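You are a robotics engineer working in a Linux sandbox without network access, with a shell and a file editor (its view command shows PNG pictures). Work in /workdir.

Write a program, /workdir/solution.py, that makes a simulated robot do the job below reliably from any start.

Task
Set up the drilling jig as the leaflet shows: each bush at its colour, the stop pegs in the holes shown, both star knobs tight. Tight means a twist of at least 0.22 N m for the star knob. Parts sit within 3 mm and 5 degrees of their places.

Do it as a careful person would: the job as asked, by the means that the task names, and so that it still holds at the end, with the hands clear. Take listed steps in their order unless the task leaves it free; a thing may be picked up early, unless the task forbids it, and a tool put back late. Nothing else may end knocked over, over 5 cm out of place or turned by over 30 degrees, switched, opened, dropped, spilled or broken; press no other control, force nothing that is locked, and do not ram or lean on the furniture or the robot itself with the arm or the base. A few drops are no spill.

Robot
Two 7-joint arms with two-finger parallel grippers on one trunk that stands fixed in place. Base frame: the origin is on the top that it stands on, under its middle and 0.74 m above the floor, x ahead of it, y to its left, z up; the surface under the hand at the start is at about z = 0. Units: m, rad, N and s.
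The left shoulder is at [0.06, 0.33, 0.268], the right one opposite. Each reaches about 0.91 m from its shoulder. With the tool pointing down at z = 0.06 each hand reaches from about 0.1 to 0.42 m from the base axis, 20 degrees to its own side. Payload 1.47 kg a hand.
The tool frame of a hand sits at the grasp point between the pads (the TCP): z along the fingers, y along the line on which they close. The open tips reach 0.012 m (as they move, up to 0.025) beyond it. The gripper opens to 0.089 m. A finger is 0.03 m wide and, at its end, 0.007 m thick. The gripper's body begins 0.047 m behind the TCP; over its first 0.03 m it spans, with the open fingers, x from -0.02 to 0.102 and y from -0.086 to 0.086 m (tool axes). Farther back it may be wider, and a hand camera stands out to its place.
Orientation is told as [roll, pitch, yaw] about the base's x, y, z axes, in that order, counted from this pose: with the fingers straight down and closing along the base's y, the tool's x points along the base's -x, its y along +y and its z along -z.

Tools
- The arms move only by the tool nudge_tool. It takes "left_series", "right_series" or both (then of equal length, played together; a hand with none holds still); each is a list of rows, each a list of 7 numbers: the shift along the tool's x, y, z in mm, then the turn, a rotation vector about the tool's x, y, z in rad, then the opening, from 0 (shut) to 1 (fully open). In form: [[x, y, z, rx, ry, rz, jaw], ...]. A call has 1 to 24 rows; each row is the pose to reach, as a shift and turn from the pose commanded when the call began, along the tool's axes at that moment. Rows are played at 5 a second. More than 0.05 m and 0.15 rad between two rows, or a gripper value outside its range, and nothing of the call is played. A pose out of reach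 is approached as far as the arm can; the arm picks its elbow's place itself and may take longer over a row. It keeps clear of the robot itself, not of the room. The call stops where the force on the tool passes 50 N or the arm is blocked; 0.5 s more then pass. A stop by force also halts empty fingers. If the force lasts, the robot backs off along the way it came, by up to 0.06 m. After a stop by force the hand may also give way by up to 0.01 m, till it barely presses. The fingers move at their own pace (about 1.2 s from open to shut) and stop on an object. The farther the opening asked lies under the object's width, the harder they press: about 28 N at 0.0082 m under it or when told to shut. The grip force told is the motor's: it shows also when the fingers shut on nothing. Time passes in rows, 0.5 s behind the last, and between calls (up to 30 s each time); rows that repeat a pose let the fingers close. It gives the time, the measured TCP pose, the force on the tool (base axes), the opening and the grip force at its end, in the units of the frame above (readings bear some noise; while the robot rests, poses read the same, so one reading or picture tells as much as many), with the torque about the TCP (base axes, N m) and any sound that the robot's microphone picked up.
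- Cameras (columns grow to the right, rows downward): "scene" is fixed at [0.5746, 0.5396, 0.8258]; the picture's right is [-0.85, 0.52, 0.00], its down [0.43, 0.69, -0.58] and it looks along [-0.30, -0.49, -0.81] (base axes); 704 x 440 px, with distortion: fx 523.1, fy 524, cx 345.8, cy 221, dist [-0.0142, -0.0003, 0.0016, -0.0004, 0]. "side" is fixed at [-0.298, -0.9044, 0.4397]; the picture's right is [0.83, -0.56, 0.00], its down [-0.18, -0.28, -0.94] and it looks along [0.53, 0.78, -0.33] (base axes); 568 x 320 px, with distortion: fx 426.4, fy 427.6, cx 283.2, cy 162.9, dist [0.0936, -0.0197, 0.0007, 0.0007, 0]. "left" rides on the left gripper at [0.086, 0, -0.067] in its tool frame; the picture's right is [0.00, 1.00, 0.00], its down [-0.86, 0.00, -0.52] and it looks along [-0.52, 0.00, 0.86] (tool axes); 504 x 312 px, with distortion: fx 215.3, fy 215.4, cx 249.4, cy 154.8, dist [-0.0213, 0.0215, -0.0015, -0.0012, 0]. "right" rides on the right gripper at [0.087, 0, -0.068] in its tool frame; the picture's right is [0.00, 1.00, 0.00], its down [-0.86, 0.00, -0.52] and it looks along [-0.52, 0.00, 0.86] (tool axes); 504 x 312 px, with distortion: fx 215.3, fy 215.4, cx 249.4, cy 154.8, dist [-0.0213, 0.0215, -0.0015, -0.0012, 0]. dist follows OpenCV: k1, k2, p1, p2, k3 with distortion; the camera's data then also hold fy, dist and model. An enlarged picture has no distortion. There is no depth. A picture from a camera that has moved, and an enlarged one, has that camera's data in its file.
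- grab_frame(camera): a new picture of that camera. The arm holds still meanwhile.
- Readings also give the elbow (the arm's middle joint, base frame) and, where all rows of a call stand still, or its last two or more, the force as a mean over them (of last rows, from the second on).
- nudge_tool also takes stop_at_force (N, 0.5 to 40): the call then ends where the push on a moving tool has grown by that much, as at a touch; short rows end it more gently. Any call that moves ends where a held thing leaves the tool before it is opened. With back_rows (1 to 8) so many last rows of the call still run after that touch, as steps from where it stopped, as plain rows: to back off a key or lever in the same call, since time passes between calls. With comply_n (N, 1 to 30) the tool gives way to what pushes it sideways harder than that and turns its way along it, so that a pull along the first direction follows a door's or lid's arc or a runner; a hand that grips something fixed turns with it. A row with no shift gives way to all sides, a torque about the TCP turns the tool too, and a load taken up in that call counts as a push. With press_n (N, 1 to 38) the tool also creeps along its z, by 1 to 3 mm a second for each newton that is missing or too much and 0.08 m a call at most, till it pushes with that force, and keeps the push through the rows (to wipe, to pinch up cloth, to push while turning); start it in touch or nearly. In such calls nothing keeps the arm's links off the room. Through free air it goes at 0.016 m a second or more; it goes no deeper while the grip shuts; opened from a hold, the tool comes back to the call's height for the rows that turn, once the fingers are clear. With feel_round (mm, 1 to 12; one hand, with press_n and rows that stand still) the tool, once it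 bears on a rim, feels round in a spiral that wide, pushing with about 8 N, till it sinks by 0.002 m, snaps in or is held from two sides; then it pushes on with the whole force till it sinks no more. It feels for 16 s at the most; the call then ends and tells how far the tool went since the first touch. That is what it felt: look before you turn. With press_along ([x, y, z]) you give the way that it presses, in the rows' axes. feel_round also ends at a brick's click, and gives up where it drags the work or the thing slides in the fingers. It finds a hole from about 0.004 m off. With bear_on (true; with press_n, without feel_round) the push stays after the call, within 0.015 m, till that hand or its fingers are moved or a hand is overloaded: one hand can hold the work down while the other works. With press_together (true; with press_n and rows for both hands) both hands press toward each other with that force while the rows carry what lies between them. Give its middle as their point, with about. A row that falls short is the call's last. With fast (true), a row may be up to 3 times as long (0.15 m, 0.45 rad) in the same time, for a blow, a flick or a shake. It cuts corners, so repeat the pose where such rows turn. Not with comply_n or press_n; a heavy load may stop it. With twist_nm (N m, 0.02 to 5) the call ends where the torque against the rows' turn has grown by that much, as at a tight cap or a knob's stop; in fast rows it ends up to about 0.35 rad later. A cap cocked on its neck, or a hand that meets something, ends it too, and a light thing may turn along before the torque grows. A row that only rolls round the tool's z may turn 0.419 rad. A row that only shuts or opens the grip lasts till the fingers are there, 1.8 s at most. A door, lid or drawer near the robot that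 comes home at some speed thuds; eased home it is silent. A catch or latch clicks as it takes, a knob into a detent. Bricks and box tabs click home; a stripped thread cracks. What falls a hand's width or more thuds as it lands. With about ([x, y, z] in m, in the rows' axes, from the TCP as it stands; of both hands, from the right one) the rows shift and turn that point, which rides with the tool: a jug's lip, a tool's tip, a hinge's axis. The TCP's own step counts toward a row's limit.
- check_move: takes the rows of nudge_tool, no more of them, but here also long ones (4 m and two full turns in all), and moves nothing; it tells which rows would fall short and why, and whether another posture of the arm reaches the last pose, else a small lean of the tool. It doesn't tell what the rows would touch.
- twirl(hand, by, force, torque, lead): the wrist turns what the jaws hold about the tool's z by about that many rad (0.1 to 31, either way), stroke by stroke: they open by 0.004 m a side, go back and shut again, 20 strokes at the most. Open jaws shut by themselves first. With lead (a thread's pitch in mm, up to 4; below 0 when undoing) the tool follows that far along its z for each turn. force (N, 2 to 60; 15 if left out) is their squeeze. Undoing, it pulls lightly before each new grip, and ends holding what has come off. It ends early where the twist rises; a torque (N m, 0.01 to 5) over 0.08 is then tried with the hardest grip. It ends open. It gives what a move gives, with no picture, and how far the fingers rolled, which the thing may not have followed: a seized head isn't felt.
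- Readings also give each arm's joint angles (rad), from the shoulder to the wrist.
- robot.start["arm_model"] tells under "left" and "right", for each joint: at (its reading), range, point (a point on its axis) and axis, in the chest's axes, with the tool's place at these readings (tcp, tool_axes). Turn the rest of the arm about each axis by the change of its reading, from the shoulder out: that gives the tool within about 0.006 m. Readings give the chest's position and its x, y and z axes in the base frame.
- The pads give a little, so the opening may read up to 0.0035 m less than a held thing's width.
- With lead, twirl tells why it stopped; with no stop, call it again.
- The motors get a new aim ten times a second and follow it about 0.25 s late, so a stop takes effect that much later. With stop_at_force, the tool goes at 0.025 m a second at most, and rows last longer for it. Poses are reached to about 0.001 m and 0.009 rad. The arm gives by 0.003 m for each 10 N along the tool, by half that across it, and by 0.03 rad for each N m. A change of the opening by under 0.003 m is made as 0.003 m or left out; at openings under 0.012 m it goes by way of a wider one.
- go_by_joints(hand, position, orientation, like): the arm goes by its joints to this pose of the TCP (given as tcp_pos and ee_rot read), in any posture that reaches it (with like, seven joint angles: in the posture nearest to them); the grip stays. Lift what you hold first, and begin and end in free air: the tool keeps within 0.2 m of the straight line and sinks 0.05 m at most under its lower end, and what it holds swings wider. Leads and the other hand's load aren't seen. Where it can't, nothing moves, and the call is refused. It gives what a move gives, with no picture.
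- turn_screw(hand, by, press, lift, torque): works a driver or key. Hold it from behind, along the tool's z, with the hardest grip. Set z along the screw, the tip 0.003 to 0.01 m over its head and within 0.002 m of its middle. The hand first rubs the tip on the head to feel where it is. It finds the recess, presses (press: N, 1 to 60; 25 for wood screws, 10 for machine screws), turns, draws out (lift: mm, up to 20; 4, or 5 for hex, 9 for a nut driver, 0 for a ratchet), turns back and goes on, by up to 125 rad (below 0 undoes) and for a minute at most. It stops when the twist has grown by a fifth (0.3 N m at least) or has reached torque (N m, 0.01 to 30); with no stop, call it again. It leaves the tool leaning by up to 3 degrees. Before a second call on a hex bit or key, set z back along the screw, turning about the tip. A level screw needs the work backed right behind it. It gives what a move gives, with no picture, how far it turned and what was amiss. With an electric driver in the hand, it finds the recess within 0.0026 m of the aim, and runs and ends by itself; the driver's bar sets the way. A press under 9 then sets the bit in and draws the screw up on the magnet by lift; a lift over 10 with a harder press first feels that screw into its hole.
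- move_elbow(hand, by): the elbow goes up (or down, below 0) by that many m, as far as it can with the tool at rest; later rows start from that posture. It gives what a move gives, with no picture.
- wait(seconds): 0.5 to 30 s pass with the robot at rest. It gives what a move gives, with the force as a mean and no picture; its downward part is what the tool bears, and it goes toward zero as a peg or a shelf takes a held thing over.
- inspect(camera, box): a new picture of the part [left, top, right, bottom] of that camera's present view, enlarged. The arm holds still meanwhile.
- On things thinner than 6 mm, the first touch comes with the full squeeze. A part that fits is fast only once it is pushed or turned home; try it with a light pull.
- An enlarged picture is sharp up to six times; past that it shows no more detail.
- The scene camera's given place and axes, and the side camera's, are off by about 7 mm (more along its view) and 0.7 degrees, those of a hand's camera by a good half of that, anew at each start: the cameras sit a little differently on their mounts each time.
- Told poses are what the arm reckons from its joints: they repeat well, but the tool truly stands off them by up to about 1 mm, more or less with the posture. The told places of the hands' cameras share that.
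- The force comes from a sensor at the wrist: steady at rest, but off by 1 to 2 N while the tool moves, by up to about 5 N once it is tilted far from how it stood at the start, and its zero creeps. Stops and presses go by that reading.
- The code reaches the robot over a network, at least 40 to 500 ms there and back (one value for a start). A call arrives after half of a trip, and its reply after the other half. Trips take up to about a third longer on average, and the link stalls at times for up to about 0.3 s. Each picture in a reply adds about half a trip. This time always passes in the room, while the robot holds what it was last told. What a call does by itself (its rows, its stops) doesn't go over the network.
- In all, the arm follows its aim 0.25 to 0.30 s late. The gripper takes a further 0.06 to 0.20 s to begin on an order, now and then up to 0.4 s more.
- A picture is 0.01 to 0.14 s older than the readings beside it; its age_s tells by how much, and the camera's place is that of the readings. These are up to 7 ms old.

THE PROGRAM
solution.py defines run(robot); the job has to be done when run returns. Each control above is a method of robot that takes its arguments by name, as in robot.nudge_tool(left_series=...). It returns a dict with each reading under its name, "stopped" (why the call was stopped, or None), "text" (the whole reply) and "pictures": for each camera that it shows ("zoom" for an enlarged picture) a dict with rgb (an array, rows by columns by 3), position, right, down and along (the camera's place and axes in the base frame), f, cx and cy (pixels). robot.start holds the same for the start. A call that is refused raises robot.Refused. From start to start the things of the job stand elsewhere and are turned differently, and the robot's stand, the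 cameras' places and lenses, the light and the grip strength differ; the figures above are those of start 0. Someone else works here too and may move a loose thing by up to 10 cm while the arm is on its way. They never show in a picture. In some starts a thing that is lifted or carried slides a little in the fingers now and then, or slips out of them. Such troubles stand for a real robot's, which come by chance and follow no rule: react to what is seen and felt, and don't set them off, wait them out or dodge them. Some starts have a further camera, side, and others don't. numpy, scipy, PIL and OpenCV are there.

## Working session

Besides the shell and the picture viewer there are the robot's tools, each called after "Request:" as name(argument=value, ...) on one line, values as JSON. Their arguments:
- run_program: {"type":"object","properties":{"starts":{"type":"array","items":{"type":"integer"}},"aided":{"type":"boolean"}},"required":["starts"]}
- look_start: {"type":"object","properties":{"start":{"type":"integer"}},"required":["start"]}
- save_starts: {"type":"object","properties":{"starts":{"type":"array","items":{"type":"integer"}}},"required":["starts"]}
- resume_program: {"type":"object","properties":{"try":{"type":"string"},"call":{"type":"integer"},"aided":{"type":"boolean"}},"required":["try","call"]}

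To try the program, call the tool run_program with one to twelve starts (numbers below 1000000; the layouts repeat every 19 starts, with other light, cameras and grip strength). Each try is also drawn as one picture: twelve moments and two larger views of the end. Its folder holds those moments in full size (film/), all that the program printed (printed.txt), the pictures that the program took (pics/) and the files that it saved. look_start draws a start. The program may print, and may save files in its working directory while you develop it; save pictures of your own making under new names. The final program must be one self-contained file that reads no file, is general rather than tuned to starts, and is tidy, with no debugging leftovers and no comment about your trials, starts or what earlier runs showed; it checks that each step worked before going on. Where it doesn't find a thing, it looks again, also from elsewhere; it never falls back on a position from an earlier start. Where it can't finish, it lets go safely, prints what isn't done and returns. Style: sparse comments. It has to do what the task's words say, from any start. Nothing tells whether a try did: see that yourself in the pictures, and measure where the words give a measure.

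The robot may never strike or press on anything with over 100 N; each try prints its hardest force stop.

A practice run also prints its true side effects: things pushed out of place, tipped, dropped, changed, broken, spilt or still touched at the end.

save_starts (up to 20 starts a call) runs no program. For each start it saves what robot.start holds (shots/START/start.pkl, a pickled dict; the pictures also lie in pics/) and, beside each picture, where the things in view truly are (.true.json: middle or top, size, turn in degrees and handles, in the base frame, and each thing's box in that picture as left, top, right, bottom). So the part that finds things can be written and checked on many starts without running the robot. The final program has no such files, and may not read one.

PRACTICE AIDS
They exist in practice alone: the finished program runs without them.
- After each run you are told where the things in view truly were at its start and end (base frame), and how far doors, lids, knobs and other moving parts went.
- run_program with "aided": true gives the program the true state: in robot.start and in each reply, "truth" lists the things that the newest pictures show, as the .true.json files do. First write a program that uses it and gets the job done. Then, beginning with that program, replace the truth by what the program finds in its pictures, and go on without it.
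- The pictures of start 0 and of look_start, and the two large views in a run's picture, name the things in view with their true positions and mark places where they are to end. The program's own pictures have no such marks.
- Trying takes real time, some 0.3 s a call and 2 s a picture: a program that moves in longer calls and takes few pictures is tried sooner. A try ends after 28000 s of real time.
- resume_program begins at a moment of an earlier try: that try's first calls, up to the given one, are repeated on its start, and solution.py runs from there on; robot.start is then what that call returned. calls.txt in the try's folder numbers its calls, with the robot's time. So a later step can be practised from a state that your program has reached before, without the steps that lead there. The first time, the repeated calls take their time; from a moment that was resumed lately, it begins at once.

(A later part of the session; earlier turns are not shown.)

```bash
cd /workdir && cat src/50_grips.py src/52_hands.py
```

```text
# ---------------------------------------------------------------- grips

# Per kind, in mm: width between the pads, height of the grip on the part, and its depths from the tips, best first.
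HOLDS = {'fence': (18, 27, 9, 4), 'riser': (36, 22, 12, 5), 'bar': (38, 7, 6, 4), 'washer': (24, 1.25, 3.25, 1.8, 0.3),
         'knob': (35, 18.5, 9.5, 4), 'peg': (22, 23, 6.5, 3), **dict.fromkeys(BORES, (22, 20, 4.8, 3))}
TURNS = {'fence': 2, 'bar': 1, 'riser': 4, 'knob': 6}
# In mm above its seat: where a part first meets what it goes into or onto, and where the fingers may let go of it.
ENTRIES = {'riser': STUD_TOP - PLATE_TOP, 'bar': STUD_TOP - 48, 'washer': STUD_TOP - BAR_TOP,
           'knob': STUD_TOP - BAR_TOP - 2.5, **SHANKS}
EARLY = {'fence': 4, 'washer': 7, 'peg': 7, **dict.fromkeys(BORES, 7)}
REGRIP_COST, PASS_COST, SHIFT_COST = 1.6, 3.5, 5.5
ROLLS = (-0.13, 0.13, -0.26, 0.26)


class Grip:
    """A tool pose in the part's frame. The part's point centre lies deep from the tips and across from the pads' middle.

    With roll the pads come down askew to the part's faces, and turn it square as they close."""

    def __init__(self, cost, width, R, centre, deep, across=0.0, roll=0.0):
        self.cost, self.width = cost + 6 * abs(roll), width * MM
        self.T, self.squared = (pose(np.array(centre) * MM - r @ [across * MM, 0, tip_reach(self.width) - deep * MM], r)
                                for r in (R @ turn(X * roll), R))


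def lean_of(grasp):
    """The angle between the tool's axis and the part's."""
    return np.pi - tilt_of(grasp)


def variants(kind, T):
    n = TURNS.get(kind, 24)
    return [T @ flat_pose(0, 0, 0, 2 * np.pi * k / n) for k in range(n)]


def can_stand(grip):
    """Whether the hand can set the part upright on the bench in this grip."""
    fingers = finger_points(round(grip.width / MM))
    return apply(grip.T, HAND_POINTS)[:, 2].min() > 8 * MM and apply(grip.T, fingers)[:, 2].min() > -8 * MM


def upper_grips(kind):
    """Grips that leave the part's underside free."""
    width, height, *depths = HOLDS[kind]
    leans = [0.0] + [s * lean for lean in (0.15, 0.3, 0.45, 0.65, 0.9) for s in (-1, 1)]
    offsets = {'riser': (0, -8, 8, -15, 15), 'fence': (0,), 'bar': (0,)}.get(kind, (0, -8, 8))
    yaws = {'fence': (np.pi / 2,), 'bar': (np.pi / 2, -np.pi / 2)}.get(kind, (0.0,))
    places = (0, -25, 25, -50, 50) if kind in ('fence', 'bar') else (0,)
    slants = [(lean, 0.0) for lean in leans] + [(0.0, roll) for roll in ROLLS if kind == 'fence']
    grips = [Grip(2 * abs(lean) + abs(across) / 35 + abs(along) / 45 + 0.4 * depths.index(deep),
                  width, tool_down(yaw, lean), (0, along, height), deep, across, roll)
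             for (lean, roll), across, yaw, along, deep in itertools.product(slants, offsets, yaws, places, depths)]
    return [grip for grip in grips if can_stand(grip)]


def lower_grips(kind):
    """Grips on a part that has tipped, which leave its top free for the other hand."""
    if kind == 'fence':
        return [Grip(0.3 * abs(lean) + abs(along) / 60, width, R @ turn(Z * flip) @ turn(Y * lean), (0, along, height), 5, roll=roll)
                for width, R, height in ((24, turn(Y * np.pi / 2) @ turn(Z * np.pi / 2), 25), (18, turn(Z * np.pi / 2), 17))
                for flip in (0, np.pi) for along in (-25, 25, -73, 73) for lean in (0, -0.3, 0.3) for roll in (0, *ROLLS)]
    if kind in ('bar', 'washer'):
        return []
    width, height, deep = {'riser': (36, 7, 8), 'knob': (18.5, 5, 5)}.get(kind, (16, 5, 5))
    grips = [Grip(abs(lean) + abs(across) / 20, width, turn(Y * lean), (0, 0, height), deep, across)
             for lean in (0, -0.3, 0.3, -0.6, 0.6) for across in (0, -8, 8, -12, 12)]
    return grips + [Grip(abs(lean - 1.45), width, tool_down(0, s * lean), (0, 0, height), deep, s * across)
                    for s in (-1, 1) for lean, across in ((1.34, 10), (1.57, 10), (1.9, 10), (2.2, 10))]


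def shifting_grips(kind):
    """Grips on a short part that has tipped and lies against something, only to carry it into the open."""
    if kind in ('fence', 'bar', 'washer'):
        return []
    (width, height, *_), length = HOLDS[kind], SHAPES[kind].hull[:, 2].max() / MM
    end_to_end = turn(X * np.pi / 2) @ turn(Y * np.pi / 2)
    grips = [Grip(abs(across) / 20, length, turn(Z * lean) @ end_to_end @ turn(Z * flip), (0, 0, length / 2), 5, across)
             for lean in ((0,) if kind in ROUND else (0, -0.3, 0.3, 0.52)) for flip in (0, np.pi) for across in (0, -7, 7, -11, 11)]
    return grips + [Grip(abs(across) / 20, width, tool_down(0, side * lean), (0, 0, height), 4, across)
                    for side in (-1, 1) for lean in (1.25, 1.57, 1.9, 2.2, 2.8) for across in (0, -8, 8, -13, 13)]


GRIPS = {kind: sorted(upper_grips(kind), key=lambda grip: grip.cost) for kind in HOLDS}
PASSES = {kind: lower_grips(kind) for kind in HOLDS}
SHIFTS = {kind: shifting_grips(kind) for kind in HOLDS}


def hand_room(T, gap, solids):
    """Free space round the hand at a pose and on its way there; the body counts as needing 5 mm more."""
    fingers, least = finger_points(round(gap / MM)), 0.012
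    for at in (T, backed(T, 0.02), backed(T, 0.05), shifted(T, Z * 0.02)):
        least = min(clearance(apply(at, fingers), solids, least), clearance(apply(at, HAND_POINTS), solids, least + 0.005) - 0.005)
        if least < 0:
            break
    return least


class Planner:
    """Chooses the arm, the grip and the places for a part."""

    def __init__(self, room):
        self.room, self.chance = room, np.random.default_rng(0)

    def stands(self, arm, poses, tool, gaps, without):
        """(cost, part's pose, opening) for those of the part's poses at which the arm can hold it so, best first."""
        room, likely, sure = self.room, [], []
        for T in poses:
            at = T @ tool
            _, radius, _, lean_x, lean_y, twist = arm.polar(at)
            lean = np.hypot(lean_x, lean_y)
            if abs(twist) < 2.7 and lean < 1.15 and radius < 0.76 and room.keeps_off_bases(arm, at) \
                    and min(apply(at, finger_points(round(gaps[0] / MM)))[:, 2].min() + 4.3 * MM, apply(at, HAND_POINTS)[:, 2].min()) > 5 * MM:
                likely.append((0.5 * lean + 0.1 * (twist / 2) ** 4 + 2 * max(0.0, radius - 0.45), T))
        solids = [s for s in room.solids([without])[1:] if s.distance(poses[0][:3, 3]) < 0.3] if likely else []
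        for least, T in sorted(likely, key=lambda option: option[0]) + [(np.inf, None)]:
            sure.sort(key=lambda option: option[0])
            while sure and sure[0][0] < least + 0.05:
                option = sure.pop(0)
                if all(room.posture(arm, backed(option[1] @ tool, by)) is not None for by in (0.0, 0.05)):
                    yield option
            if T is not None:
                free = [(hand_room(T @ tool, gap, solids), gap) for gap in gaps]
                sure += sorted((least + 1.2 * np.exp(-f / 0.002) + 30 * (max(gaps) - gap), T, gap) for f, gap in free if f > 0.7 * MM)[:1]

    def picks(self, arm, thing, grip, T=None):
        return self.stands(arm, variants(thing.kind, thing.T if T is None else T), grip.T,
                           (grip.width + 0.008, grip.width + 0.014), thing)

    def places(self, arm, thing, tool, width, T):
        return self.stands(arm, variants(thing.kind, T), tool, (width + 0.006,), thing)

    def seats(self, arm, thing, tool, width, goal):
        """Ways to put the part in its seat with this grasp. A knob has to be held squarely, to be turned."""
        off_axis = np.hypot(*inv(tool)[:2, 3]) > 2.5 * MM and thing.kind == 'knob'
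        if off_axis or lean_of(tool) > (0.05 if thing.kind == 'knob' else 0.52):
            return iter(())
        return self.places(arm, thing, tool, width, shifted(goal, Z * EARLY.get(thing.kind, 0) * MM))

    def plans(self, thing, goal, whim):
        """(arm, grip, part's pose, opening) to take a part by, best first; whim is how far chance may change their order."""
        found = []
        for grip in GRIPS[thing.kind]:
            if sum(plan[0] < grip.cost + 0.1 - whim for plan in found) >= 5:
                break
            for arm in self.room.arms:
                picks = list(itertools.islice(self.picks(arm, thing, grip), 2))
                if picks:
                    then = next(self.seats(arm, thing, grip.squared, grip.width, goal), (REGRIP_COST,))[0]
                    found += [(grip.cost + cost + then, arm, grip, T, gap) for cost, T, gap in picks]
        for extra, grips in ((PASS_COST, PASSES), (SHIFT_COST, SHIFTS)) if tilt_of(thing.T) > 0.6 else ():
            for grip, arm in itertools.product(grips[thing.kind] * (len(found) < 6 or whim > 0.7), self.room.arms):
                found += [(extra + grip.cost + cost, arm, grip, T, gap)
                          for cost, T, gap in itertools.islice(self.picks(arm, thing, grip), 2)]
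        found.sort(key=lambda plan: plan[0] + whim * self.chance.random())
        log('plans', thing.kind, len(found), ' | '.join(f'{c:.2f} {a.side[0]} g{g.cost:.2f} lean{lean_of(g.T):.2f} gap{gap * 1e3:.0f} r{a.polar(T @ g.T)[1]:.3f} tw{a.polar(T @ g.T)[5]:.1f}' for c, a, g, T, gap in found[:3]))
        return [plan[1:] for plan in found]

    def resting_places(self, arm, goal):
        """Free places on the bench for the held part, upright or as it lay; with a goal, such as it can go on there from."""
        thing, room = arm.held, self.room
        tilt = tilt_of(arm.origin) if lean_of(arm.grasp) > 1.1 else 0.0
        rests = min(RESTS[thing.kind][::-1], key=lambda poses: abs(tilt_of(poses[0]) - tilt))
        solids = room.solids()[1:]
        spots = grid((0.3, 0), 0.16, 0.52, 0.02).reshape(-1, 3)
        spots = spots[np.abs(spots[:, 1] - room.plate.T[1, 3]) < 0.53]
        free = np.min([s.distance(spots + Z * 0.005) for s in solids], axis=0) - min(thing.shape.radius, 0.03)
        cost = 30 * np.maximum(0.06 - free, 0) + np.linalg.norm(spots - arm.T[:3, 3], axis=1)
        tips = apply(inv(arm.grasp), finger_points(round(arm.gap / MM)))
        lift = 0.0 if tilt else max(0.0, 1.5 * MM - tips[:, 2].min())

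        def leads_on(T, other):
            if tilt:
                return any(next(self.picks(other, thing, grip, T), None) for grip in PASSES[thing.kind] if grip.cost < 0.5)
            return any(next(self.picks(other, thing, grip, T), None) and next(self.seats(other, thing, grip.T, grip.width, goal), None)
                       for grip in GRIPS[thing.kind][:14])

        for spot, rest in itertools.product(spots[np.argsort(cost)[:360:3]] if lift < 0.01 else (), rests[::len(rests) // 6 + 1]):
            T = shifted(rest, spot + Z * lift)
            if clearance(np.vstack([s.surface(0.01) for s in thing.solids(T)]), solids) > 0.02:
                place = next(self.places(arm, thing, inv(arm.grasp), arm.gap, T), None)
                if place and (goal is None or any(leads_on(shifted(place[1], -Z * lift), other) for other in room.arms)):
                    yield place[1]

    def drags(self, thing):
        """(arm, tool pose with the shut fingertips on the part's top, shift) to draw a part into the open, best first."""
        room, skin = self.room, np.vstack([s.surface(0.004) for s in thing.solids()])
        low, top = skin[:, 2].min(), skin[skin[:, 2] > skin[:, 2].max() - MM].mean(0)
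        walls = [s for s in room.solids([thing]) if s.surface(1)[:, 2].max() > low + 2.5 * MM]
        least = clearance(skin, walls, 2 * MM) - MM

        def openness(way):
            end = thing.middle + way
            return clearance(end[None], walls, 0.07) - max(0.0, *(0.21 - np.linalg.norm(end - arm.base) for arm in room.arms))

        ways = [length * turn(Z * a) @ X for a in np.arange(16) * np.pi / 8 for length in (0.04, 0.085)[:1 + (low < 3 * MM)]]
        for way in sorted(ways, key=openness, reverse=True)[:12] if least > -4 * MM else ():
            if all(clearance(skin + s * way, walls) >= least for s in np.linspace(0.1, 1, 10)):
                for lean, ahead, arm in itertools.product((0.0, -0.3, 0.3, 0.55, -0.55), (0.0, 0.006), room.arms):
                    R = tool_down(0, lean)
                    tool = pose(-R @ [np.sign(lean) * -0.016, 0, tip_reach(0)], R)
                    turns = [flat_pose(*(top + ahead * unit(way)), a) for a in np.arange(24) * np.pi / 12]
                    for _, T, _ in itertools.islice(self.stands(arm, turns, tool, (0.0,), thing), 3):
                        if all(next(self.stands(arm, [shifted(T, s * way)], tool, (0.0,), thing), None) for s in (0.3, 0.6, 1)):
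                            yield arm, T @ tool, way

    def meetings(self, giver, taker):
        """(part's pose in the air, taker's tool in the part's frame, its width) for a hand-over."""
        thing, room, give = giver.held, self.room, inv(giver.grasp)
        hand = [s.moved(give) for s in HAND_BODY + finger_solids(giver.gap) + finger_solids(giver.gap + 0.012)]
        options = []
        for grip in GRIPS[thing.kind]:
            for T in variants(thing.kind, np.eye(4))[::3 if thing.kind in ROUND else 1] if lean_of(grip.T) < 0.01 else ():
                free = hand_room(T @ grip.T, grip.width + 0.012, hand)
                if free > 1.5 * MM:
                    options.append((0.5 * grip.cost + 2 * np.exp(-free / 0.005), T @ grip.T, grip.width))
        solids, across = room.solids(), unit(taker.base - giver.base)
        for _, take, width in sorted(options, key=lambda option: option[0])[:8]:
            apart = unit(give[:3, 2] - take[:3, 2])
            down = unit(np.cross(apart, np.cross(give[:3, 2] + take[:3, 2] + 0.05 * give[:3, 0], apart)))
            for roll, point in itertools.product((0, -0.5, 0.5, 1.57, -1.57, 3.14), ((0.3, 0, 0.3), (0.36, 0, 0.38))):
                R = np.column_stack([across, -Z, np.cross(across, -Z)]) @ np.array([apart, down, np.cross(apart, down)])
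                T = pose(point, turn(Y * roll) @ R)
                if all(clearance(apply(at, HAND_POINTS), solids) > 0.04 and room.posture(arm, at) is not None
                       for arm, tool in ((giver, give), (taker, take)) for at in (T @ tool, backed(T @ tool, 0.08))):
                    yield T, take, width
                    break
# ---------------------------------------------------------------- taking and carrying

IN_HAND = np.array([3, 0.7, 3, 1, 5, 1])


def corners_of(thing, T=None, grow=1.25):
    points = apply(thing.T if T is None else T, thing.shape.hull)
    middle = (points.min(0) + points.max(0)) / 2
    return middle + (points - middle) * grow


def hover_for(thing):
    return 0.12 if thing.shape.radius > 0.05 else 0.07


class Hands:
    """Takes parts, passes them from hand to hand and sets them down."""

    def __init__(self, room, eyes):
        self.room, self.eyes, self.planner = room, eyes, Planner(room)

    def pick(self, thing, goal, whim):
        """The arm that now holds the part; None if the part has shifted, so that the grip has to be chosen anew."""
        room = self.room
        for arm, grip, T, gap in self.planner.plans(thing, goal, whim)[:10]:
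            if room.travel(arm, backed(T @ grip.T, hover_for(thing))) and arm.reaches([T @ grip.T]):
                break
        else:
            raise Cornered(f'no grip on the {thing.name} can be reached')
        arm.set_gap(gap + 0.02)
        tool = inv(thing.T) @ T @ grip.T
        distance, angle = self.eyes.look_again(arm, thing)
        at, solids = thing.T @ tool, room.solids([thing])
        if distance > 2.5 * MM or angle > 0.07:
            if distance > 6 * MM or angle > 0.2 or hand_room(at, gap, solids) < 0.6 * MM or not arm.reaches([at]):
                return None
        tips = apply(shifted(at, -Z * 2 * MM), finger_points(round(gap / MM)))
        self.close_on(arm, thing, at, grip.width, gap, thing.kind == 'washer' and clearance(tips, solids) < 0)
        arm.origin, arm.grip, arm.grasp = thing.T, grip, inv(grip.squared) @ grip.T @ arm.grasp
        thing.T = arm.T @ arm.grasp
        self.note_hold(arm)
        self.lift(arm)
        return arm

    def lift(self, arm):
        thing = arm.held
        on_jig = self.room.plate.solids()[0].distance(thing.middle * [1, 1, 0]) < 1e-6
        up = shifted(arm.aim, Z * (0.025 + ENTRIES[thing.kind] * MM * on_jig))
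        if arm.follow([up], step=0.01, stop_at_force=35) or arm.follow([backed(arm.aim, 0.04)], step=0.02) or arm.is_empty:
            raise Trouble(f'the {thing.name} could not be lifted')

    def close_on(self, arm, thing, at, width, gap, shallow=False):
        """A shallow grip takes a thin part gently, with the fingertips pressed on what it lies on."""
        arm.opening = gap
        arm.follow([at], step=0.01, stop_at_force=5)
        if between(arm.T, at)[0] > 3 * MM:
            raise Cornered(f'the fingers met something on their way to the {thing.name}')
        if shallow and arm.follow([shifted(at, -Z * 4 * MM)], step=0.5 * MM, stop_at_force=2):
            arm.follow([shifted(arm.aim, -Z * 5 * MM)], step=3 * MM)
        arm.width, arm.shallow = width, shallow
        arm.set_gap(width - (4 if shallow else 11) * MM)
        if arm.is_empty or arm.gap > width + 4 * MM:
            arm.follow([shifted(arm.aim, Z * 6 * MM)] * shallow)
            arm.set_gap(gap)
            raise Cornered(f'the fingers missed the {thing.name}')
        arm.held, arm.grasp, arm.bias = thing, inv(arm.T) @ thing.T, np.zeros(3)

    def note_hold(self, arm):
        """Sees how the closing fingers have centred and turned the part, and notes how it looks there."""
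        thing = arm.held
        view = arm.look(corners_of(thing))
        axes, back = view.tool[:3, :3], inv(view.tool)
        T, score = fit([view], thing.shape, thing.T, (2, 3, 0.1, 1.5, 1.5, 4), 3 * MM, axes=axes)
        if score > 0.3:
            free, better = fit([view], thing.shape, T, IN_HAND, 2 * MM, axes=axes)
            free = back @ free
            was, now = (apply(back @ at, thing.shape.middle) for at in (thing.T, T))
            log('hold', thing.kind, round(score, 2), round(better, 2), (now - was) * 1e3, np.degrees(turn_of((back @ T)[:3, :3] @ arm.grasp[:3, :3].T)))
            doubt = np.array([0.5, 0, 9]) * MM
            middle = now - np.clip(now - was, -doubt, doubt)
            arm.grasp = free if better > score + 0.15 else shifted(free, middle - apply(free, thing.shape.middle))
            arm.bias = (free - arm.grasp)[:3, 3]

    def has_slid(self, arm):
        """Measures the part in the fingers anew."""
        thing, was = arm.held, arm.grasp
        if arm.is_empty:
            raise Trouble(f'the {thing.name} has left the fingers')
        view = arm.look(corners_of(thing, arm.T @ was, 1.25 + 0.01 / thing.shape.radius))

        def measure(start, wide=1.0):
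            return fit([view], thing.shape, start, wide * IN_HAND, wide * 3 * MM, axes=view.tool[:3, :3])

        best, most = measure(view.tool @ shifted(was, arm.bias))
        if most < 0.8:
            angles = np.linspace(-0.24, 0.24, 7 if thing.shape.radius > 0.05 else 3)
            starts = [moved_by(was, np.r_[x * MM, 0, z * MM, 0, angle, 0], apply(inv(was), Z * 0.018))
                      for x, z, angle in itertools.product((-6, 0, 6), (0, 6), angles)]
            other = max((measure(view.tool @ shifted(start, arm.bias), 1.5) for start in starts), key=lambda f: f[1])
            other, score = max(other, measure(other[0]), key=lambda f: f[1])
            if score > most + 0.08:
                best, most = other, score
        if most < 0.3:
            raise Trouble(f'the {thing.name} is not to be seen in the fingers')
        now = shifted(inv(view.tool) @ best, -arm.bias)
        middle = apply(was, thing.shape.middle)
        moved, ray = apply(now, thing.shape.middle) - middle, unit(middle - arm.camera[:3, 3])
        log('held', thing.kind, round(most, 2), moved * 1e3, np.degrees(turn_of(now[:3, :3] @ was[:3, :3].T)), 'across', round(np.linalg.norm(np.cross(moved, ray)) * 1e3, 2), 'along', round(moved @ ray * 1e3, 2))
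        slid = np.linalg.norm(np.cross(moved, ray)) > 0.7 * MM or abs(moved @ ray) > 3 * MM or between(was, now)[1] > 0.043
        if slid:
            arm.grasp = now
        return slid

    def release(self, arm, T):
        arm.set_gap(arm.width + 0.007)
        arm.held.T, arm.held = T, None

    def let_go(self, arm, T):
        thing = arm.held
        self.release(arm, T)
        top = backed(arm.aim, 0.03)
        if arm.follow([top], step=0.01, stop_at_force=6):
            arm.set_gap(arm.width + 0.014)
            if arm.follow([top], step=0.01, stop_at_force=6):
                raise Trouble(f'the fingers caught on something beside the {thing.name}')
        arm.follow([backed(arm.aim, hover_for(thing) - 0.03)])
        arm.set_gap(arm.width + 0.03)

    def set_down(self, arm, goal=None):
        """Sets the held part on a free place on the bench, or else puts it back where it was taken from."""
        thing, room = arm.held, self.room
        free = (T for onward in (goal, None) for T in itertools.islice(self.planner.resting_places(arm, onward), 4))
        for T in itertools.chain(free, [arm.origin] * (arm.origin is not None)):
            if room.travel(arm, shifted(T @ inv(arm.grasp), Z * 0.06)) and arm.reaches([T @ inv(arm.grasp)]):
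                self.has_slid(arm)
                at = T @ inv(arm.grasp)
                arm.follow([shifted(at, Z * 0.008)], step=0.01, stop_at_force=4) \
                    or arm.follow([shifted(at, -Z * 0.004)], step=0.001, stop_at_force=2.5)
                log('>> set down', (arm.T - at)[:3, 3] * 1e3)
                if arm.T[2, 3] < at[2, 3] + (0.003 if tilt_of(T) < 0.1 and T is not arm.origin else 0.008):
                    return self.let_go(arm, T if T is arm.origin else shifted(T, -Z * apply(T, thing.shape.hull)[:, 2].min()))
                arm.follow([shifted(arm.aim, Z * 0.06)])
        raise Trouble(f'there is no place to set the {thing.name} down')

    def lower_and_let_go(self, arm):
        arm.follow([shifted(arm.aim, -Z * arm.aim[2, 3])], step=0.01, stop_at_force=3)
        self.let_go(arm, arm.T @ arm.grasp)

    def drag(self, thing):
        """Draws a part that no grip fits into the open, under the shut fingertips."""
        for arm, at, way in itertools.islice(self.planner.drags(thing), 8):
            if self.room.travel(arm, backed(at, 0.06)) and arm.reaches([at, shifted(at, way)]):
                arm.set_gap(0.0)
                if arm.follow([shifted(at, Z * 0.004)], step=0.01, stop_at_force=3) \
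                        or arm.follow([shifted(at, -Z * 0.004)], step=MM, stop_at_force=2):
                    arm.follow([shifted(arm.aim, -Z * 1.5 * MM)])
                    if between(arm.T, at)[0] < 0.006:
                        arm.follow([shifted(arm.aim, way)], step=0.005, stop_at_force=12)
                        thing.T = shifted(thing.T, (arm.T - at)[:3, 3] * [1, 1, 0])
                log('>> dragged', way * 1e3, (arm.T - at)[:3, 3] * 1e3)
                arm.follow([backed(arm.aim, 0.06)], step=0.02)
                return arm.set_gap(0.05)

    def hand_over(self, giver):
        """Passes the held part to the other hand, which takes it from its top."""
        room, thing, taker = self.room, giver.held, self.room.other(giver)
        for T, take, width in itertools.islice(self.planner.meetings(giver, taker), 6):
            if (room.travel(giver, T @ inv(giver.grasp)) and room.travel(taker, backed(T @ take, 0.08), alone=False)
                    and taker.reaches([T @ take])):
                break
        else:
            raise Trouble(f'the hands find no way to pass the {thing.name}')
        taker.set_gap(width + 0.03)
        self.has_slid(giver)
        thing.T = giver.T @ giver.grasp
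        views = [arm.look(corners_of(thing, grow=1.5)) for arm in (giver, taker)]
        views[1].screens += [s.moved(giver.T) for s in finger_solids(giver.gap)]
        thing.T, score = fit(views, thing.shape, thing.T, (2, 2, 2, 2, 2, 2), 3 * MM)
        log('meeting', round(score, 2), (thing.T - giver.T @ giver.grasp)[:3, 3] * 1e3, np.degrees(turn_of(thing.T[:3, :3] @ (giver.T @ giver.grasp)[:3, :3].T)))
        if score < 0.3:
            raise Trouble(f'the {thing.name} is not to be seen between the hands')
        self.close_on(taker, thing, thing.T @ take, width, width + 0.012)
        giver.set_gap(giver.width + 0.012)
        giver.held = taker.origin = taker.grip = None
        giver.follow([backed(giver.aim, 0.08)], step=0.01, stop_at_force=8)
        self.note_hold(taker)
        return taker
```

```bash
cd /workdir && cat src/54_fitter.py src/60_job.py
```

```text
# ---------------------------------------------------------------- putting parts in their seats

PITCH, TIGHT, STROKE = 1.25, 0.4, 2.4
PUSH_FITS = ('peg', *BORES)
SEATED = 2.2 * MM
FEELERS = [pose(np.array([x, y, -3]) * MM) for x, y in ((0, 0), (1.3, 0), (-1.3, 0), (0, 1.3), (0, -1.3))]


class Fitter(Hands):
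    """Brings a held part to its seat, which is told in the frame of the part that it goes on."""

    def bring(self, arm, base, seat):
        """Takes the part over its seat. Returns the seat as seen from there; None if this grasp won't do."""
        room, thing = self.room, arm.held
        for _ in range(3):
            for _, T, _ in itertools.islice(self.planner.seats(arm, thing, inv(arm.grasp), arm.width, base.T @ seat), 5):
                T = shifted(T, -Z * EARLY.get(thing.kind, 0) * MM)
                at = T @ inv(arm.grasp)
                if room.travel(arm, shifted(at, Z * (ENTRIES[thing.kind] * MM + 0.045))) and arm.reaches([at]):
                    break
            else:
                return None
            if not self.has_slid(arm):
                return self.sighted(arm, base, arm.look(cube(T[:3, 3], 0.045))) @ inv(base.T) @ T
        return None

    def sighted(self, arm, base, view):
        """The base's pose as this arm's camera has it."""
        T = arm.plate if base is self.room.plate else base.T
        screens = self.room.low([base]) + (arm.held.solids(view.tool @ arm.grasp) if arm.held else [])
        seen, score = fit([view], base.shape, T, (1, 1, 0.3, 0, 0, 0.3), 1.5 * MM, screens)
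        log('base', round(score, 2), (seen - T)[:3, 3] * 1e3, round(np.degrees(yaw_of(seen) - yaw_of(T)), 2))
        return seen if score > 0.45 else T

    def push(self, arm, floor, most, zero, step=MM):
        """Goes down, giving way sideways, till the tool is down to floor or pushes with most. Returns its height."""
        for _ in range(50):
            force, height = arm.force - zero, arm.T[2, 3]
            if force[2] > most or height < floor or (arm.held and arm.is_empty):
                break
            if np.abs(force).max() < 1 and height > floor + 3 * MM:
                if not arm.follow([shifted(arm.aim, Z * (floor + MM - arm.aim[2, 3]))], step=2 * MM, stop_at_force=min(3, most)):
                    continue
                arm.nudge([arm.aim] * 2)
                force = arm.force - zero
            side = 0.25 * MM * force[:2] * (np.linalg.norm(force[:2]) > 0.6)
            if arm.nudge([shifted(arm.aim, [*side, -step])] * 2)['stopped']:
                break
        return arm.T[2, 3]

    def relax(self, arm):
        arm.nudge([pose(arm.T[:3, 3], arm.aim[:3, :3])] * 2)

    def unload(self, arm, zero):
        """Eases off by the force, for when the robot has moved the commanded pose by itself."""
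        for _ in range(5):
            if np.linalg.norm(arm.force - zero) > 2:
                arm.nudge([shifted(arm.aim, 0.45 * MM * (arm.force - zero))] * 2)
        arm.aim = pose(arm.T[:3, 3], arm.aim[:3, :3])

    def insert(self, arm, goal):
        """Lowers the part into its seat and lets go."""
        thing = arm.held
        kind, at, entry = thing.kind, goal @ inv(arm.grasp), ENTRIES[thing.kind] * MM
        level, tight = at[2, 3], kind in PUSH_FITS
        arm.follow([shifted(at, Z * (entry + 0.04))])
        if arm.follow([shifted(at, Z * (entry + 0.003))], step=0.01, stop_at_force=4):
            raise Trouble(f'the {thing.name} met something over its seat')
        arm.nudge([arm.aim] * 2)
        zero = arm.force
        if kind == 'knob':
            self.start_thread(arm, shifted(at, Z * entry), zero)
            return self.screw_down(arm, goal)
        floor = level + (entry - 6 * MM if tight else -MM)
        allowed = entry - 1.5 * MM if tight else max(EARLY.get(kind, 0) + 1, 2) * MM
        for feeler in FEELERS if arm.shallow else ():
            arm.follow([shifted(at, Z * entry) @ feeler])
            if self.push(arm, floor, 2, zero) - level <= allowed or arm.is_empty:
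                break
        if arm.shallow:
            self.relax(arm)
            return self.let_go(arm, goal)
        above = self.push(arm, floor, 6, zero) - level
        log('>> probe', kind, (arm.T - at)[:3, 3] * 1e3, 'depth', round((entry - above) * 1e3, 1), 'tool x', at[:2, 0])
        for on_rim in (above > allowed, True):
            if on_rim and not arm.is_empty:
                arm.nudge([arm.aim] * 4, press_n=8, feel_round=3 if tight else 4, press_along=(arm.aim[:3, :3].T @ -Z).tolist())
                above = arm.T[2, 3] - level
                self.unload(arm, zero)
            if above < entry - 1.2 * MM and (tight or above > allowed):
                above = self.push(arm, floor, 22 if tight else 14, zero) - level
            self.relax(arm)
            log('>> in', kind, (arm.T - at)[:3, 3] * 1e3, round(above * 1e3, 1), 'x err', round((arm.T - at)[:2, 3] @ unit(at[:2, 0]) * 1e3, 2), 'y err', round((arm.T - at)[:2, 3] @ unit(at[:2, 1]) * 1e3, 2))
            if above <= allowed or arm.is_empty:
                return self.let_go(arm, goal)
        raise Trouble(f'the {thing.name} did not find its way in')

    def start_thread(self, arm, at, zero):
        """Sets the knob on the stud's end, turns it a little and tries with a light pull whether the thread has taken."""
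        for feeler in FEELERS:
            if arm.follow([at @ feeler], stop_at_force=6) or arm.is_empty:
                break
            self.push(arm, at[2, 3] - 3 * MM, 4, zero)
            log('>> probe knob', (arm.T - at)[:3, 3] * 1e3, 'x err', round((arm.T - at)[:2, 3] @ unit(at[:2, 0]) * 1e3, 2), 'y err', round((arm.T - at)[:2, 3] @ unit(at[:2, 1]) * 1e3, 2))
            arm.follow([arm.aim @ arm.grasp @ flat_pose(0, 0, 0, -a) @ inv(arm.grasp) for a in np.linspace(0.1, 0.8, 8)],
                       twist_nm=TIGHT)
            self.relax(arm)
            if arm.follow([backed(arm.aim, 0.006)], step=MM, stop_at_force=4) and not arm.is_empty:
                return self.relax(arm)
        raise Trouble('the knob did not take the thread')

    def screw_down(self, arm, goal):
        """Turns the knob down its stud until two tries in a row meet the full twist, and lets go."""
        knob, stops = arm.held, 0
        try:
            for _ in range(8):
                arm.set_gap(0.05)
                back = np.clip(arm.chain.spin * arm.q[6] + STROKE / 2, -3, 3)
                arm.follow([pose([*goal[:2, 3], arm.aim[2, 3]], tool_down(yaw_of(arm.aim) + np.pi + back))])
                reply = arm.call('twirl', hand=arm.side, by=5 * STROKE, force=20, torque=TIGHT, lead=PITCH)
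                arm.aim = arm.T
                log('>> twirl', reply['stopped'], reply.get('fingers rolled'), (arm.T @ arm.grasp - goal)[:3, 3] * 1e3)
                stops = (stops if reply['fingers rolled'] < 0.5 else 0) + 1 if 'torque asked' in reply['text'] else 0
                if stops == 2:
                    knob.tight = True
                    return
                if (arm.T @ arm.grasp)[2, 3] < goal[2, 3] - 4 * MM:
                    break
            raise Trouble('the knob did not become tight')
        finally:
            arm.width = 0.04
            self.let_go(arm, pose(goal[:3, 3], turn(Z * yaw_of(arm.T @ arm.grasp))))

    def tighten(self, knob, goal):
        """Takes hold of a knob that sits on its stud, and screws it down."""
        grip = GRIPS['knob'][0]
        ways = [(cost, arm, T, gap) for arm in self.room.arms for cost, T, gap in self.planner.picks(arm, knob, grip)]
        for _, arm, T, gap in sorted(ways, key=lambda way: way[0])[:6]:
            if self.room.travel(arm, backed(T @ grip.T, 0.06)) and arm.reaches([T @ grip.T]):
                arm.set_gap(gap)
                knob.T = T
                self.close_on(arm, knob, T @ grip.T, grip.width, gap)
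                return self.screw_down(arm, goal)
        raise Trouble('the knob cannot be reached on its stud')

    def press_home(self, thing, goal):
        """Pushes on a part's top with the fingertips. Returns the arm, and how high over its seat the part ends."""
        gap, ways = 0.011 * (thing.kind in ('riser', 'washer')), []
        for lean, arm in itertools.product((0.0, -0.15, 0.15), self.room.arms):
            R = tool_down(0, lean)
            tool = pose(Z * thing.shape.hull[:, 2].max() - R @ [np.sign(lean) * -0.016, 0, tip_reach(gap)], R)
            stands = self.planner.stands(arm, variants(thing.kind, shifted(goal, Z * 2 * MM)), tool, (gap,), thing)
            ways += [(cost + 8 * abs(lean) + sum(between(arm.T, T @ tool)), arm, shifted(T, -Z * 2 * MM) @ tool)
                     for cost, T, _ in itertools.islice(stands, 12 if not lean else 2)]
        for _, arm, at in sorted(ways, key=lambda way: way[0])[:5]:
            high = max(thing.T[2, 3] - goal[2, 3], 0)
            if self.room.travel(arm, shifted(at, Z * (high + 0.04))) and arm.reaches([at]):
                arm.set_gap(gap)
                zero = arm.force
                arm.follow([shifted(at, Z * (high + 0.003))], step=0.006, stop_at_force=3)
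                above = self.push(arm, at[2, 3] - 0.003, 36 if thing.kind in PUSH_FITS else 15, zero, 2 * MM) - at[2, 3]
                log('>> pressed', thing.kind, round(above * 1e3, 1), (arm.T - at)[:3, 3] * 1e3)
                self.relax(arm)
                arm.follow([shifted(arm.aim, Z * hover_for(thing))], step=0.02)
                arm.set_gap(0.05)
                return arm, above
        raise Trouble(f'the {thing.name} cannot be pressed home')

    def cocked(self, view, thing, seat):
        """Fits of a bush or peg that sticks askew in the mouth of its hole."""
        mouth = Z * SHANKS[thing.kind] * MM
        starts = [seat @ pose(mouth, turn(0.15 * np.array([np.cos(a), np.sin(a), 0]))) @ pose(-Z * depth)
                  for a in np.arange(6) * np.pi / 3 for depth in (0.003, 0.007)]
        fits = [fit([view], thing.shape, T, (1.5, 1.5, 3, 6, 6, 0), 3 * MM, self.room.low([thing])) for T in starts]
        return [(T, 0.9 * score) for T, score in fits if np.hypot(*apply(inv(T) @ seat, mouth)[:2]) < 2.5 * MM]

    def find_in_seat(self, arm, thing, base, goal):
        """Looks whether the part is upright in or over its seat, and brings its pose up to date. Returns its height or None."""
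        kind, entry = thing.kind, ENTRIES[thing.kind] * MM
        middle = apply(goal, thing.shape.middle)
        for aside in (None, 0.0, 2.0)[arm is None:]:
            arm = arm if aside is None else self.eyes.come_close(middle, thing.shape.radius, aside)
            if arm is None:
                continue
            view = arm.look(cube(middle + Z * entry / 4, thing.shape.radius + 0.012 + entry / 4))
            seat = self.sighted(arm, base, view) @ inv(base.T) @ goal
            play = 0.5 if thing.shape.radius > 0.05 else 0.15
            slack = (play, play, 3, 2, 2, {'knob': 10, 'riser': 8}.get(kind, 0 if kind in ROUND else 1))
            yaws = {'knob': (0, 0.35, 0.7), 'riser': (0, 0.3, -0.3)}.get(kind, (0,))
            fits = [fit([view], thing.shape, seat @ flat_pose(0, 0, z, yaw), slack, 3 * MM, self.room.low([thing]))
                    for z in np.arange(0, entry + MM, max(0.004, entry / 8)) for yaw in yaws]
            if kind in PUSH_FITS and max(score for _, score in fits) < 0.55:
                fits += self.cocked(view, thing, seat)
            T, score = max(fits, key=lambda f: f[1] - 3 * abs(f[0][2, 3] - seat[2, 3]))
            log('>> seen', kind, round(score, 2), round(painted(view, thing.shape, T)[0], 2), (T - seat)[:3, 3] * 1e3, round(np.degrees(tilt_of(T)), 1), round(np.degrees(yaw_of(inv(seat) @ T)), 1))
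            if score > 0.4 and tilt_of(T) < np.radians(16 if kind in PUSH_FITS else 7):
                thing.T = flat_pose(*T[:2, 3], goal[2, 3] + T[2, 3] - seat[2, 3], yaw_of(T))
                return T[2, 3] - seat[2, 3]
        return None

    def settle(self, arm, thing, base, goal):
        """Sees that a part is in its seat, and presses or screws it home where that is needed."""
        pressed = False
        for _ in range(4):
            height = self.find_in_seat(arm, thing, base, goal)
            if thing.kind == 'washer' and (height is None or abs(height) > SEATED):
                thing.T = shifted(goal, Z * ENTRIES['washer'] * MM)
                above, thing.T = self.press_home(thing, goal)[1], goal
                return abs(above) < 1.4 * MM
            if height is None or (thing.kind == 'riser' and abs(wrap(yaw_of(inv(goal) @ thing.T), np.pi / 2)) > 0.06):
                return False
            if thing.kind == 'knob':
                if thing.tight:
                    return height < SEATED
                self.tighten(thing, goal)
                arm = None
            elif pressed or (abs(height) < SEATED and thing.kind not in PUSH_FITS):
                thing.T[2, 3] = goal[2, 3]
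                return True
            else:
                arm, above = self.press_home(thing, goal)
                pressed = abs(above) < SEATED
        return False
# ---------------------------------------------------------------- the job

ATTEMPTS = 16


class Job:
    def __init__(self, robot):
        self.room = Room(robot)
        self.eyes = Eyes(self.room)
        self.hands = Fitter(self.room, self.eyes)
        self.lost_at = self.at_hand = None
        self.left_to_do, self.misses = ['everything'], 0

    def look_round(self):
        """Finds the jig and the parts and reads the leaflet. Returns the steps: (kind, kind of its base, seat in mm)."""
        room, eyes = self.room, self.eyes
        for arm in room.arms:
            arm.follow([shifted(arm.T, Z * max(0.0, 0.37 - arm.T[2, 3]))])
        for arm in room.arms:
            room.park(arm)
        eyes.find_plate()
        eyes.find_leaflet()
        for arm in room.arms[::-1]:
            eyes.learn_camera(arm)
        eyes.find_leaflet()
        pegs = eyes.read_leaflet()
        eyes.take_stock()
        log('STOCK', pegs, eyes.missing()); compare(room, room.arms[0].robot.start)
        if not room.all_of('bar'):
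            raise Trouble('the guide bar was not found')
        steps = [('fence', 'plate', (32, 0, 5))] + [('riser', 'plate', (*stud, PLATE_TOP)) for stud in STUDS]
        steps += [('bar', 'plate', (10, 0, 48))] + [('washer', 'plate', (*stud, BAR_TOP)) for stud in STUDS]
        steps += [('knob', 'plate', (*stud, BAR_TOP + 2.5)) for stud in STUDS]
        steps += [(colour, 'bar', (*hole, 0.5)) for colour, hole in zip(room.all_of('bar')[0].marks, BUSH_HOLES)]
        return steps + [('peg', 'plate', (*hole, 4)) for hole in pegs]

    def loose(self, kind, goal, failures):
        """A part of this kind that is not in the jig yet."""
        room = self.room
        for afresh in (False, True):
            if afresh:
                room.things = [t for t in room.things if t.fitted or t is room.plate]
            if kind in self.eyes.missing():
                self.eyes.take_stock(self.lost_at)
            things = [t for t in room.all_of(kind) if not t.fitted]
            if things:
                return sorted(things, key=lambda t: np.linalg.norm(t.middle - goal[:3, 3]))[failures // 5 % len(things)]
        raise Missing(f'a {NAMES[kind]} was not found')

    def holder(self):
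        return next((arm for arm in self.room.arms if arm.held), None)

    def is_home(self, base, goal):
        thing = self.at_hand
        return np.linalg.norm((thing.T - goal)[:2, 3]) < 0.015 and self.hands.settle(None, thing, base, goal)

    def advance(self, kind, base, seat, attempt, failures):
        """Takes a step as far as it goes in one go. True once the part sits in its place."""
        hands, goal, arm = self.hands, base.T @ seat, self.holder()
        regrip = arm is not None and failures % 3 == 0
        if arm is None:
            if self.at_hand and self.at_hand.doubtful:
                if self.is_home(base, goal):
                    return True
                self.room.things.remove(self.at_hand)
                self.lost_at, self.at_hand = self.at_hand.middle, None
            self.at_hand = self.loose(kind, goal, failures)
            if self.is_home(base, goal):
                return True
            if self.misses >= (2 if self.at_hand.kind == 'washer' or tilt_of(self.at_hand.T) > 0.1 else 3):
                self.misses = 0
                hands.drag(self.at_hand)
                raise Trouble(f'the {NAMES[kind]} had to be drawn into the open')
            arm = hands.pick(self.at_hand, goal, 0.25 * max(failures - 1, attempt - 3, 0))
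            if arm is None:
                return False
            self.misses = 0
        regrip |= arm.grip in SHIFTS[kind]
        if lean_of(arm.grasp) > 1.1 and not regrip:
            arm = hands.hand_over(arm)
        seen = None if regrip else hands.bring(arm, base, seat)
        if seen is None:
            hands.set_down(arm, goal)
            return False
        hands.insert(arm, seen)
        if not hands.settle(arm, self.at_hand, base, goal):
            self.at_hand.tight = False
            raise Trouble(f'the {NAMES[kind]} does not sit in its place')
        return True

    def recover(self):
        """Draws the hands back. A part that will not come along is let go."""
        for arm in self.room.arms:
            arm.call('wait', seconds=0.7)
            self.hands.relax(arm)
            if arm.held and arm.is_empty:
                self.hands.release(arm, arm.T @ arm.grasp)
            up = shifted(arm.aim, Z * 0.075)
            if arm.T[2, 3] < 0.16 and arm.follow([up], step=0.01, stop_at_force=25 if arm.held else 10):
                self.hands.relax(arm)
                if arm.held:
                    self.hands.release(arm, arm.T @ arm.grasp)
                else:
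                    arm.set_gap(arm.gap + 0.008)
                arm.follow([up], step=0.01, stop_at_force=10)
        if self.at_hand and not self.holder():
            self.at_hand.doubtful = True

    def do(self, kind, base_kind, place):
        base, seat, failures = self.room.all_of(base_kind)[0], pose(np.array(place) * MM), 0
        self.at_hand, self.misses = None, 0
        for attempt in range(ATTEMPTS):
            log('STEP', kind, place, attempt)
            try:
                if self.advance(kind, base, seat, attempt, failures):
                    self.at_hand.fitted = True
                    return
            except Missing:
                raise
            except Trouble as trouble:
                print(f'Trying again: {trouble}.'); log('TROUBLE', trouble)
                failures += 1
                self.misses += isinstance(trouble, Cornered)
                self.recover()
        raise Trouble(f'the {NAMES[kind]} could not be put in its place')

    def work(self):
        steps = self.look_round()
        for done, step in enumerate(steps):
            self.left_to_do = [NAMES[kind] for kind, _, _ in steps[done:]]
            self.do(*step)
        self.left_to_do = []

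    def clear_hands(self):
        arm = self.holder()
        if arm:
            try:
                self.hands.set_down(arm)
            except Trouble:
                if arm.held:
                    self.hands.lower_and_let_go(arm)
        for arm in self.room.arms:
            self.room.park(arm)


def run(robot):
    job = Job(robot)
    for part in (job.work, job.clear_hands):
        try:
            part()
        except Trouble as trouble:
            print(f'Stopped: {trouble}.'); log('STOPPED', trouble)
    print('Not done: ' + ', '.join(job.left_to_do) if job.left_to_do else 'The jig is set up.')
```

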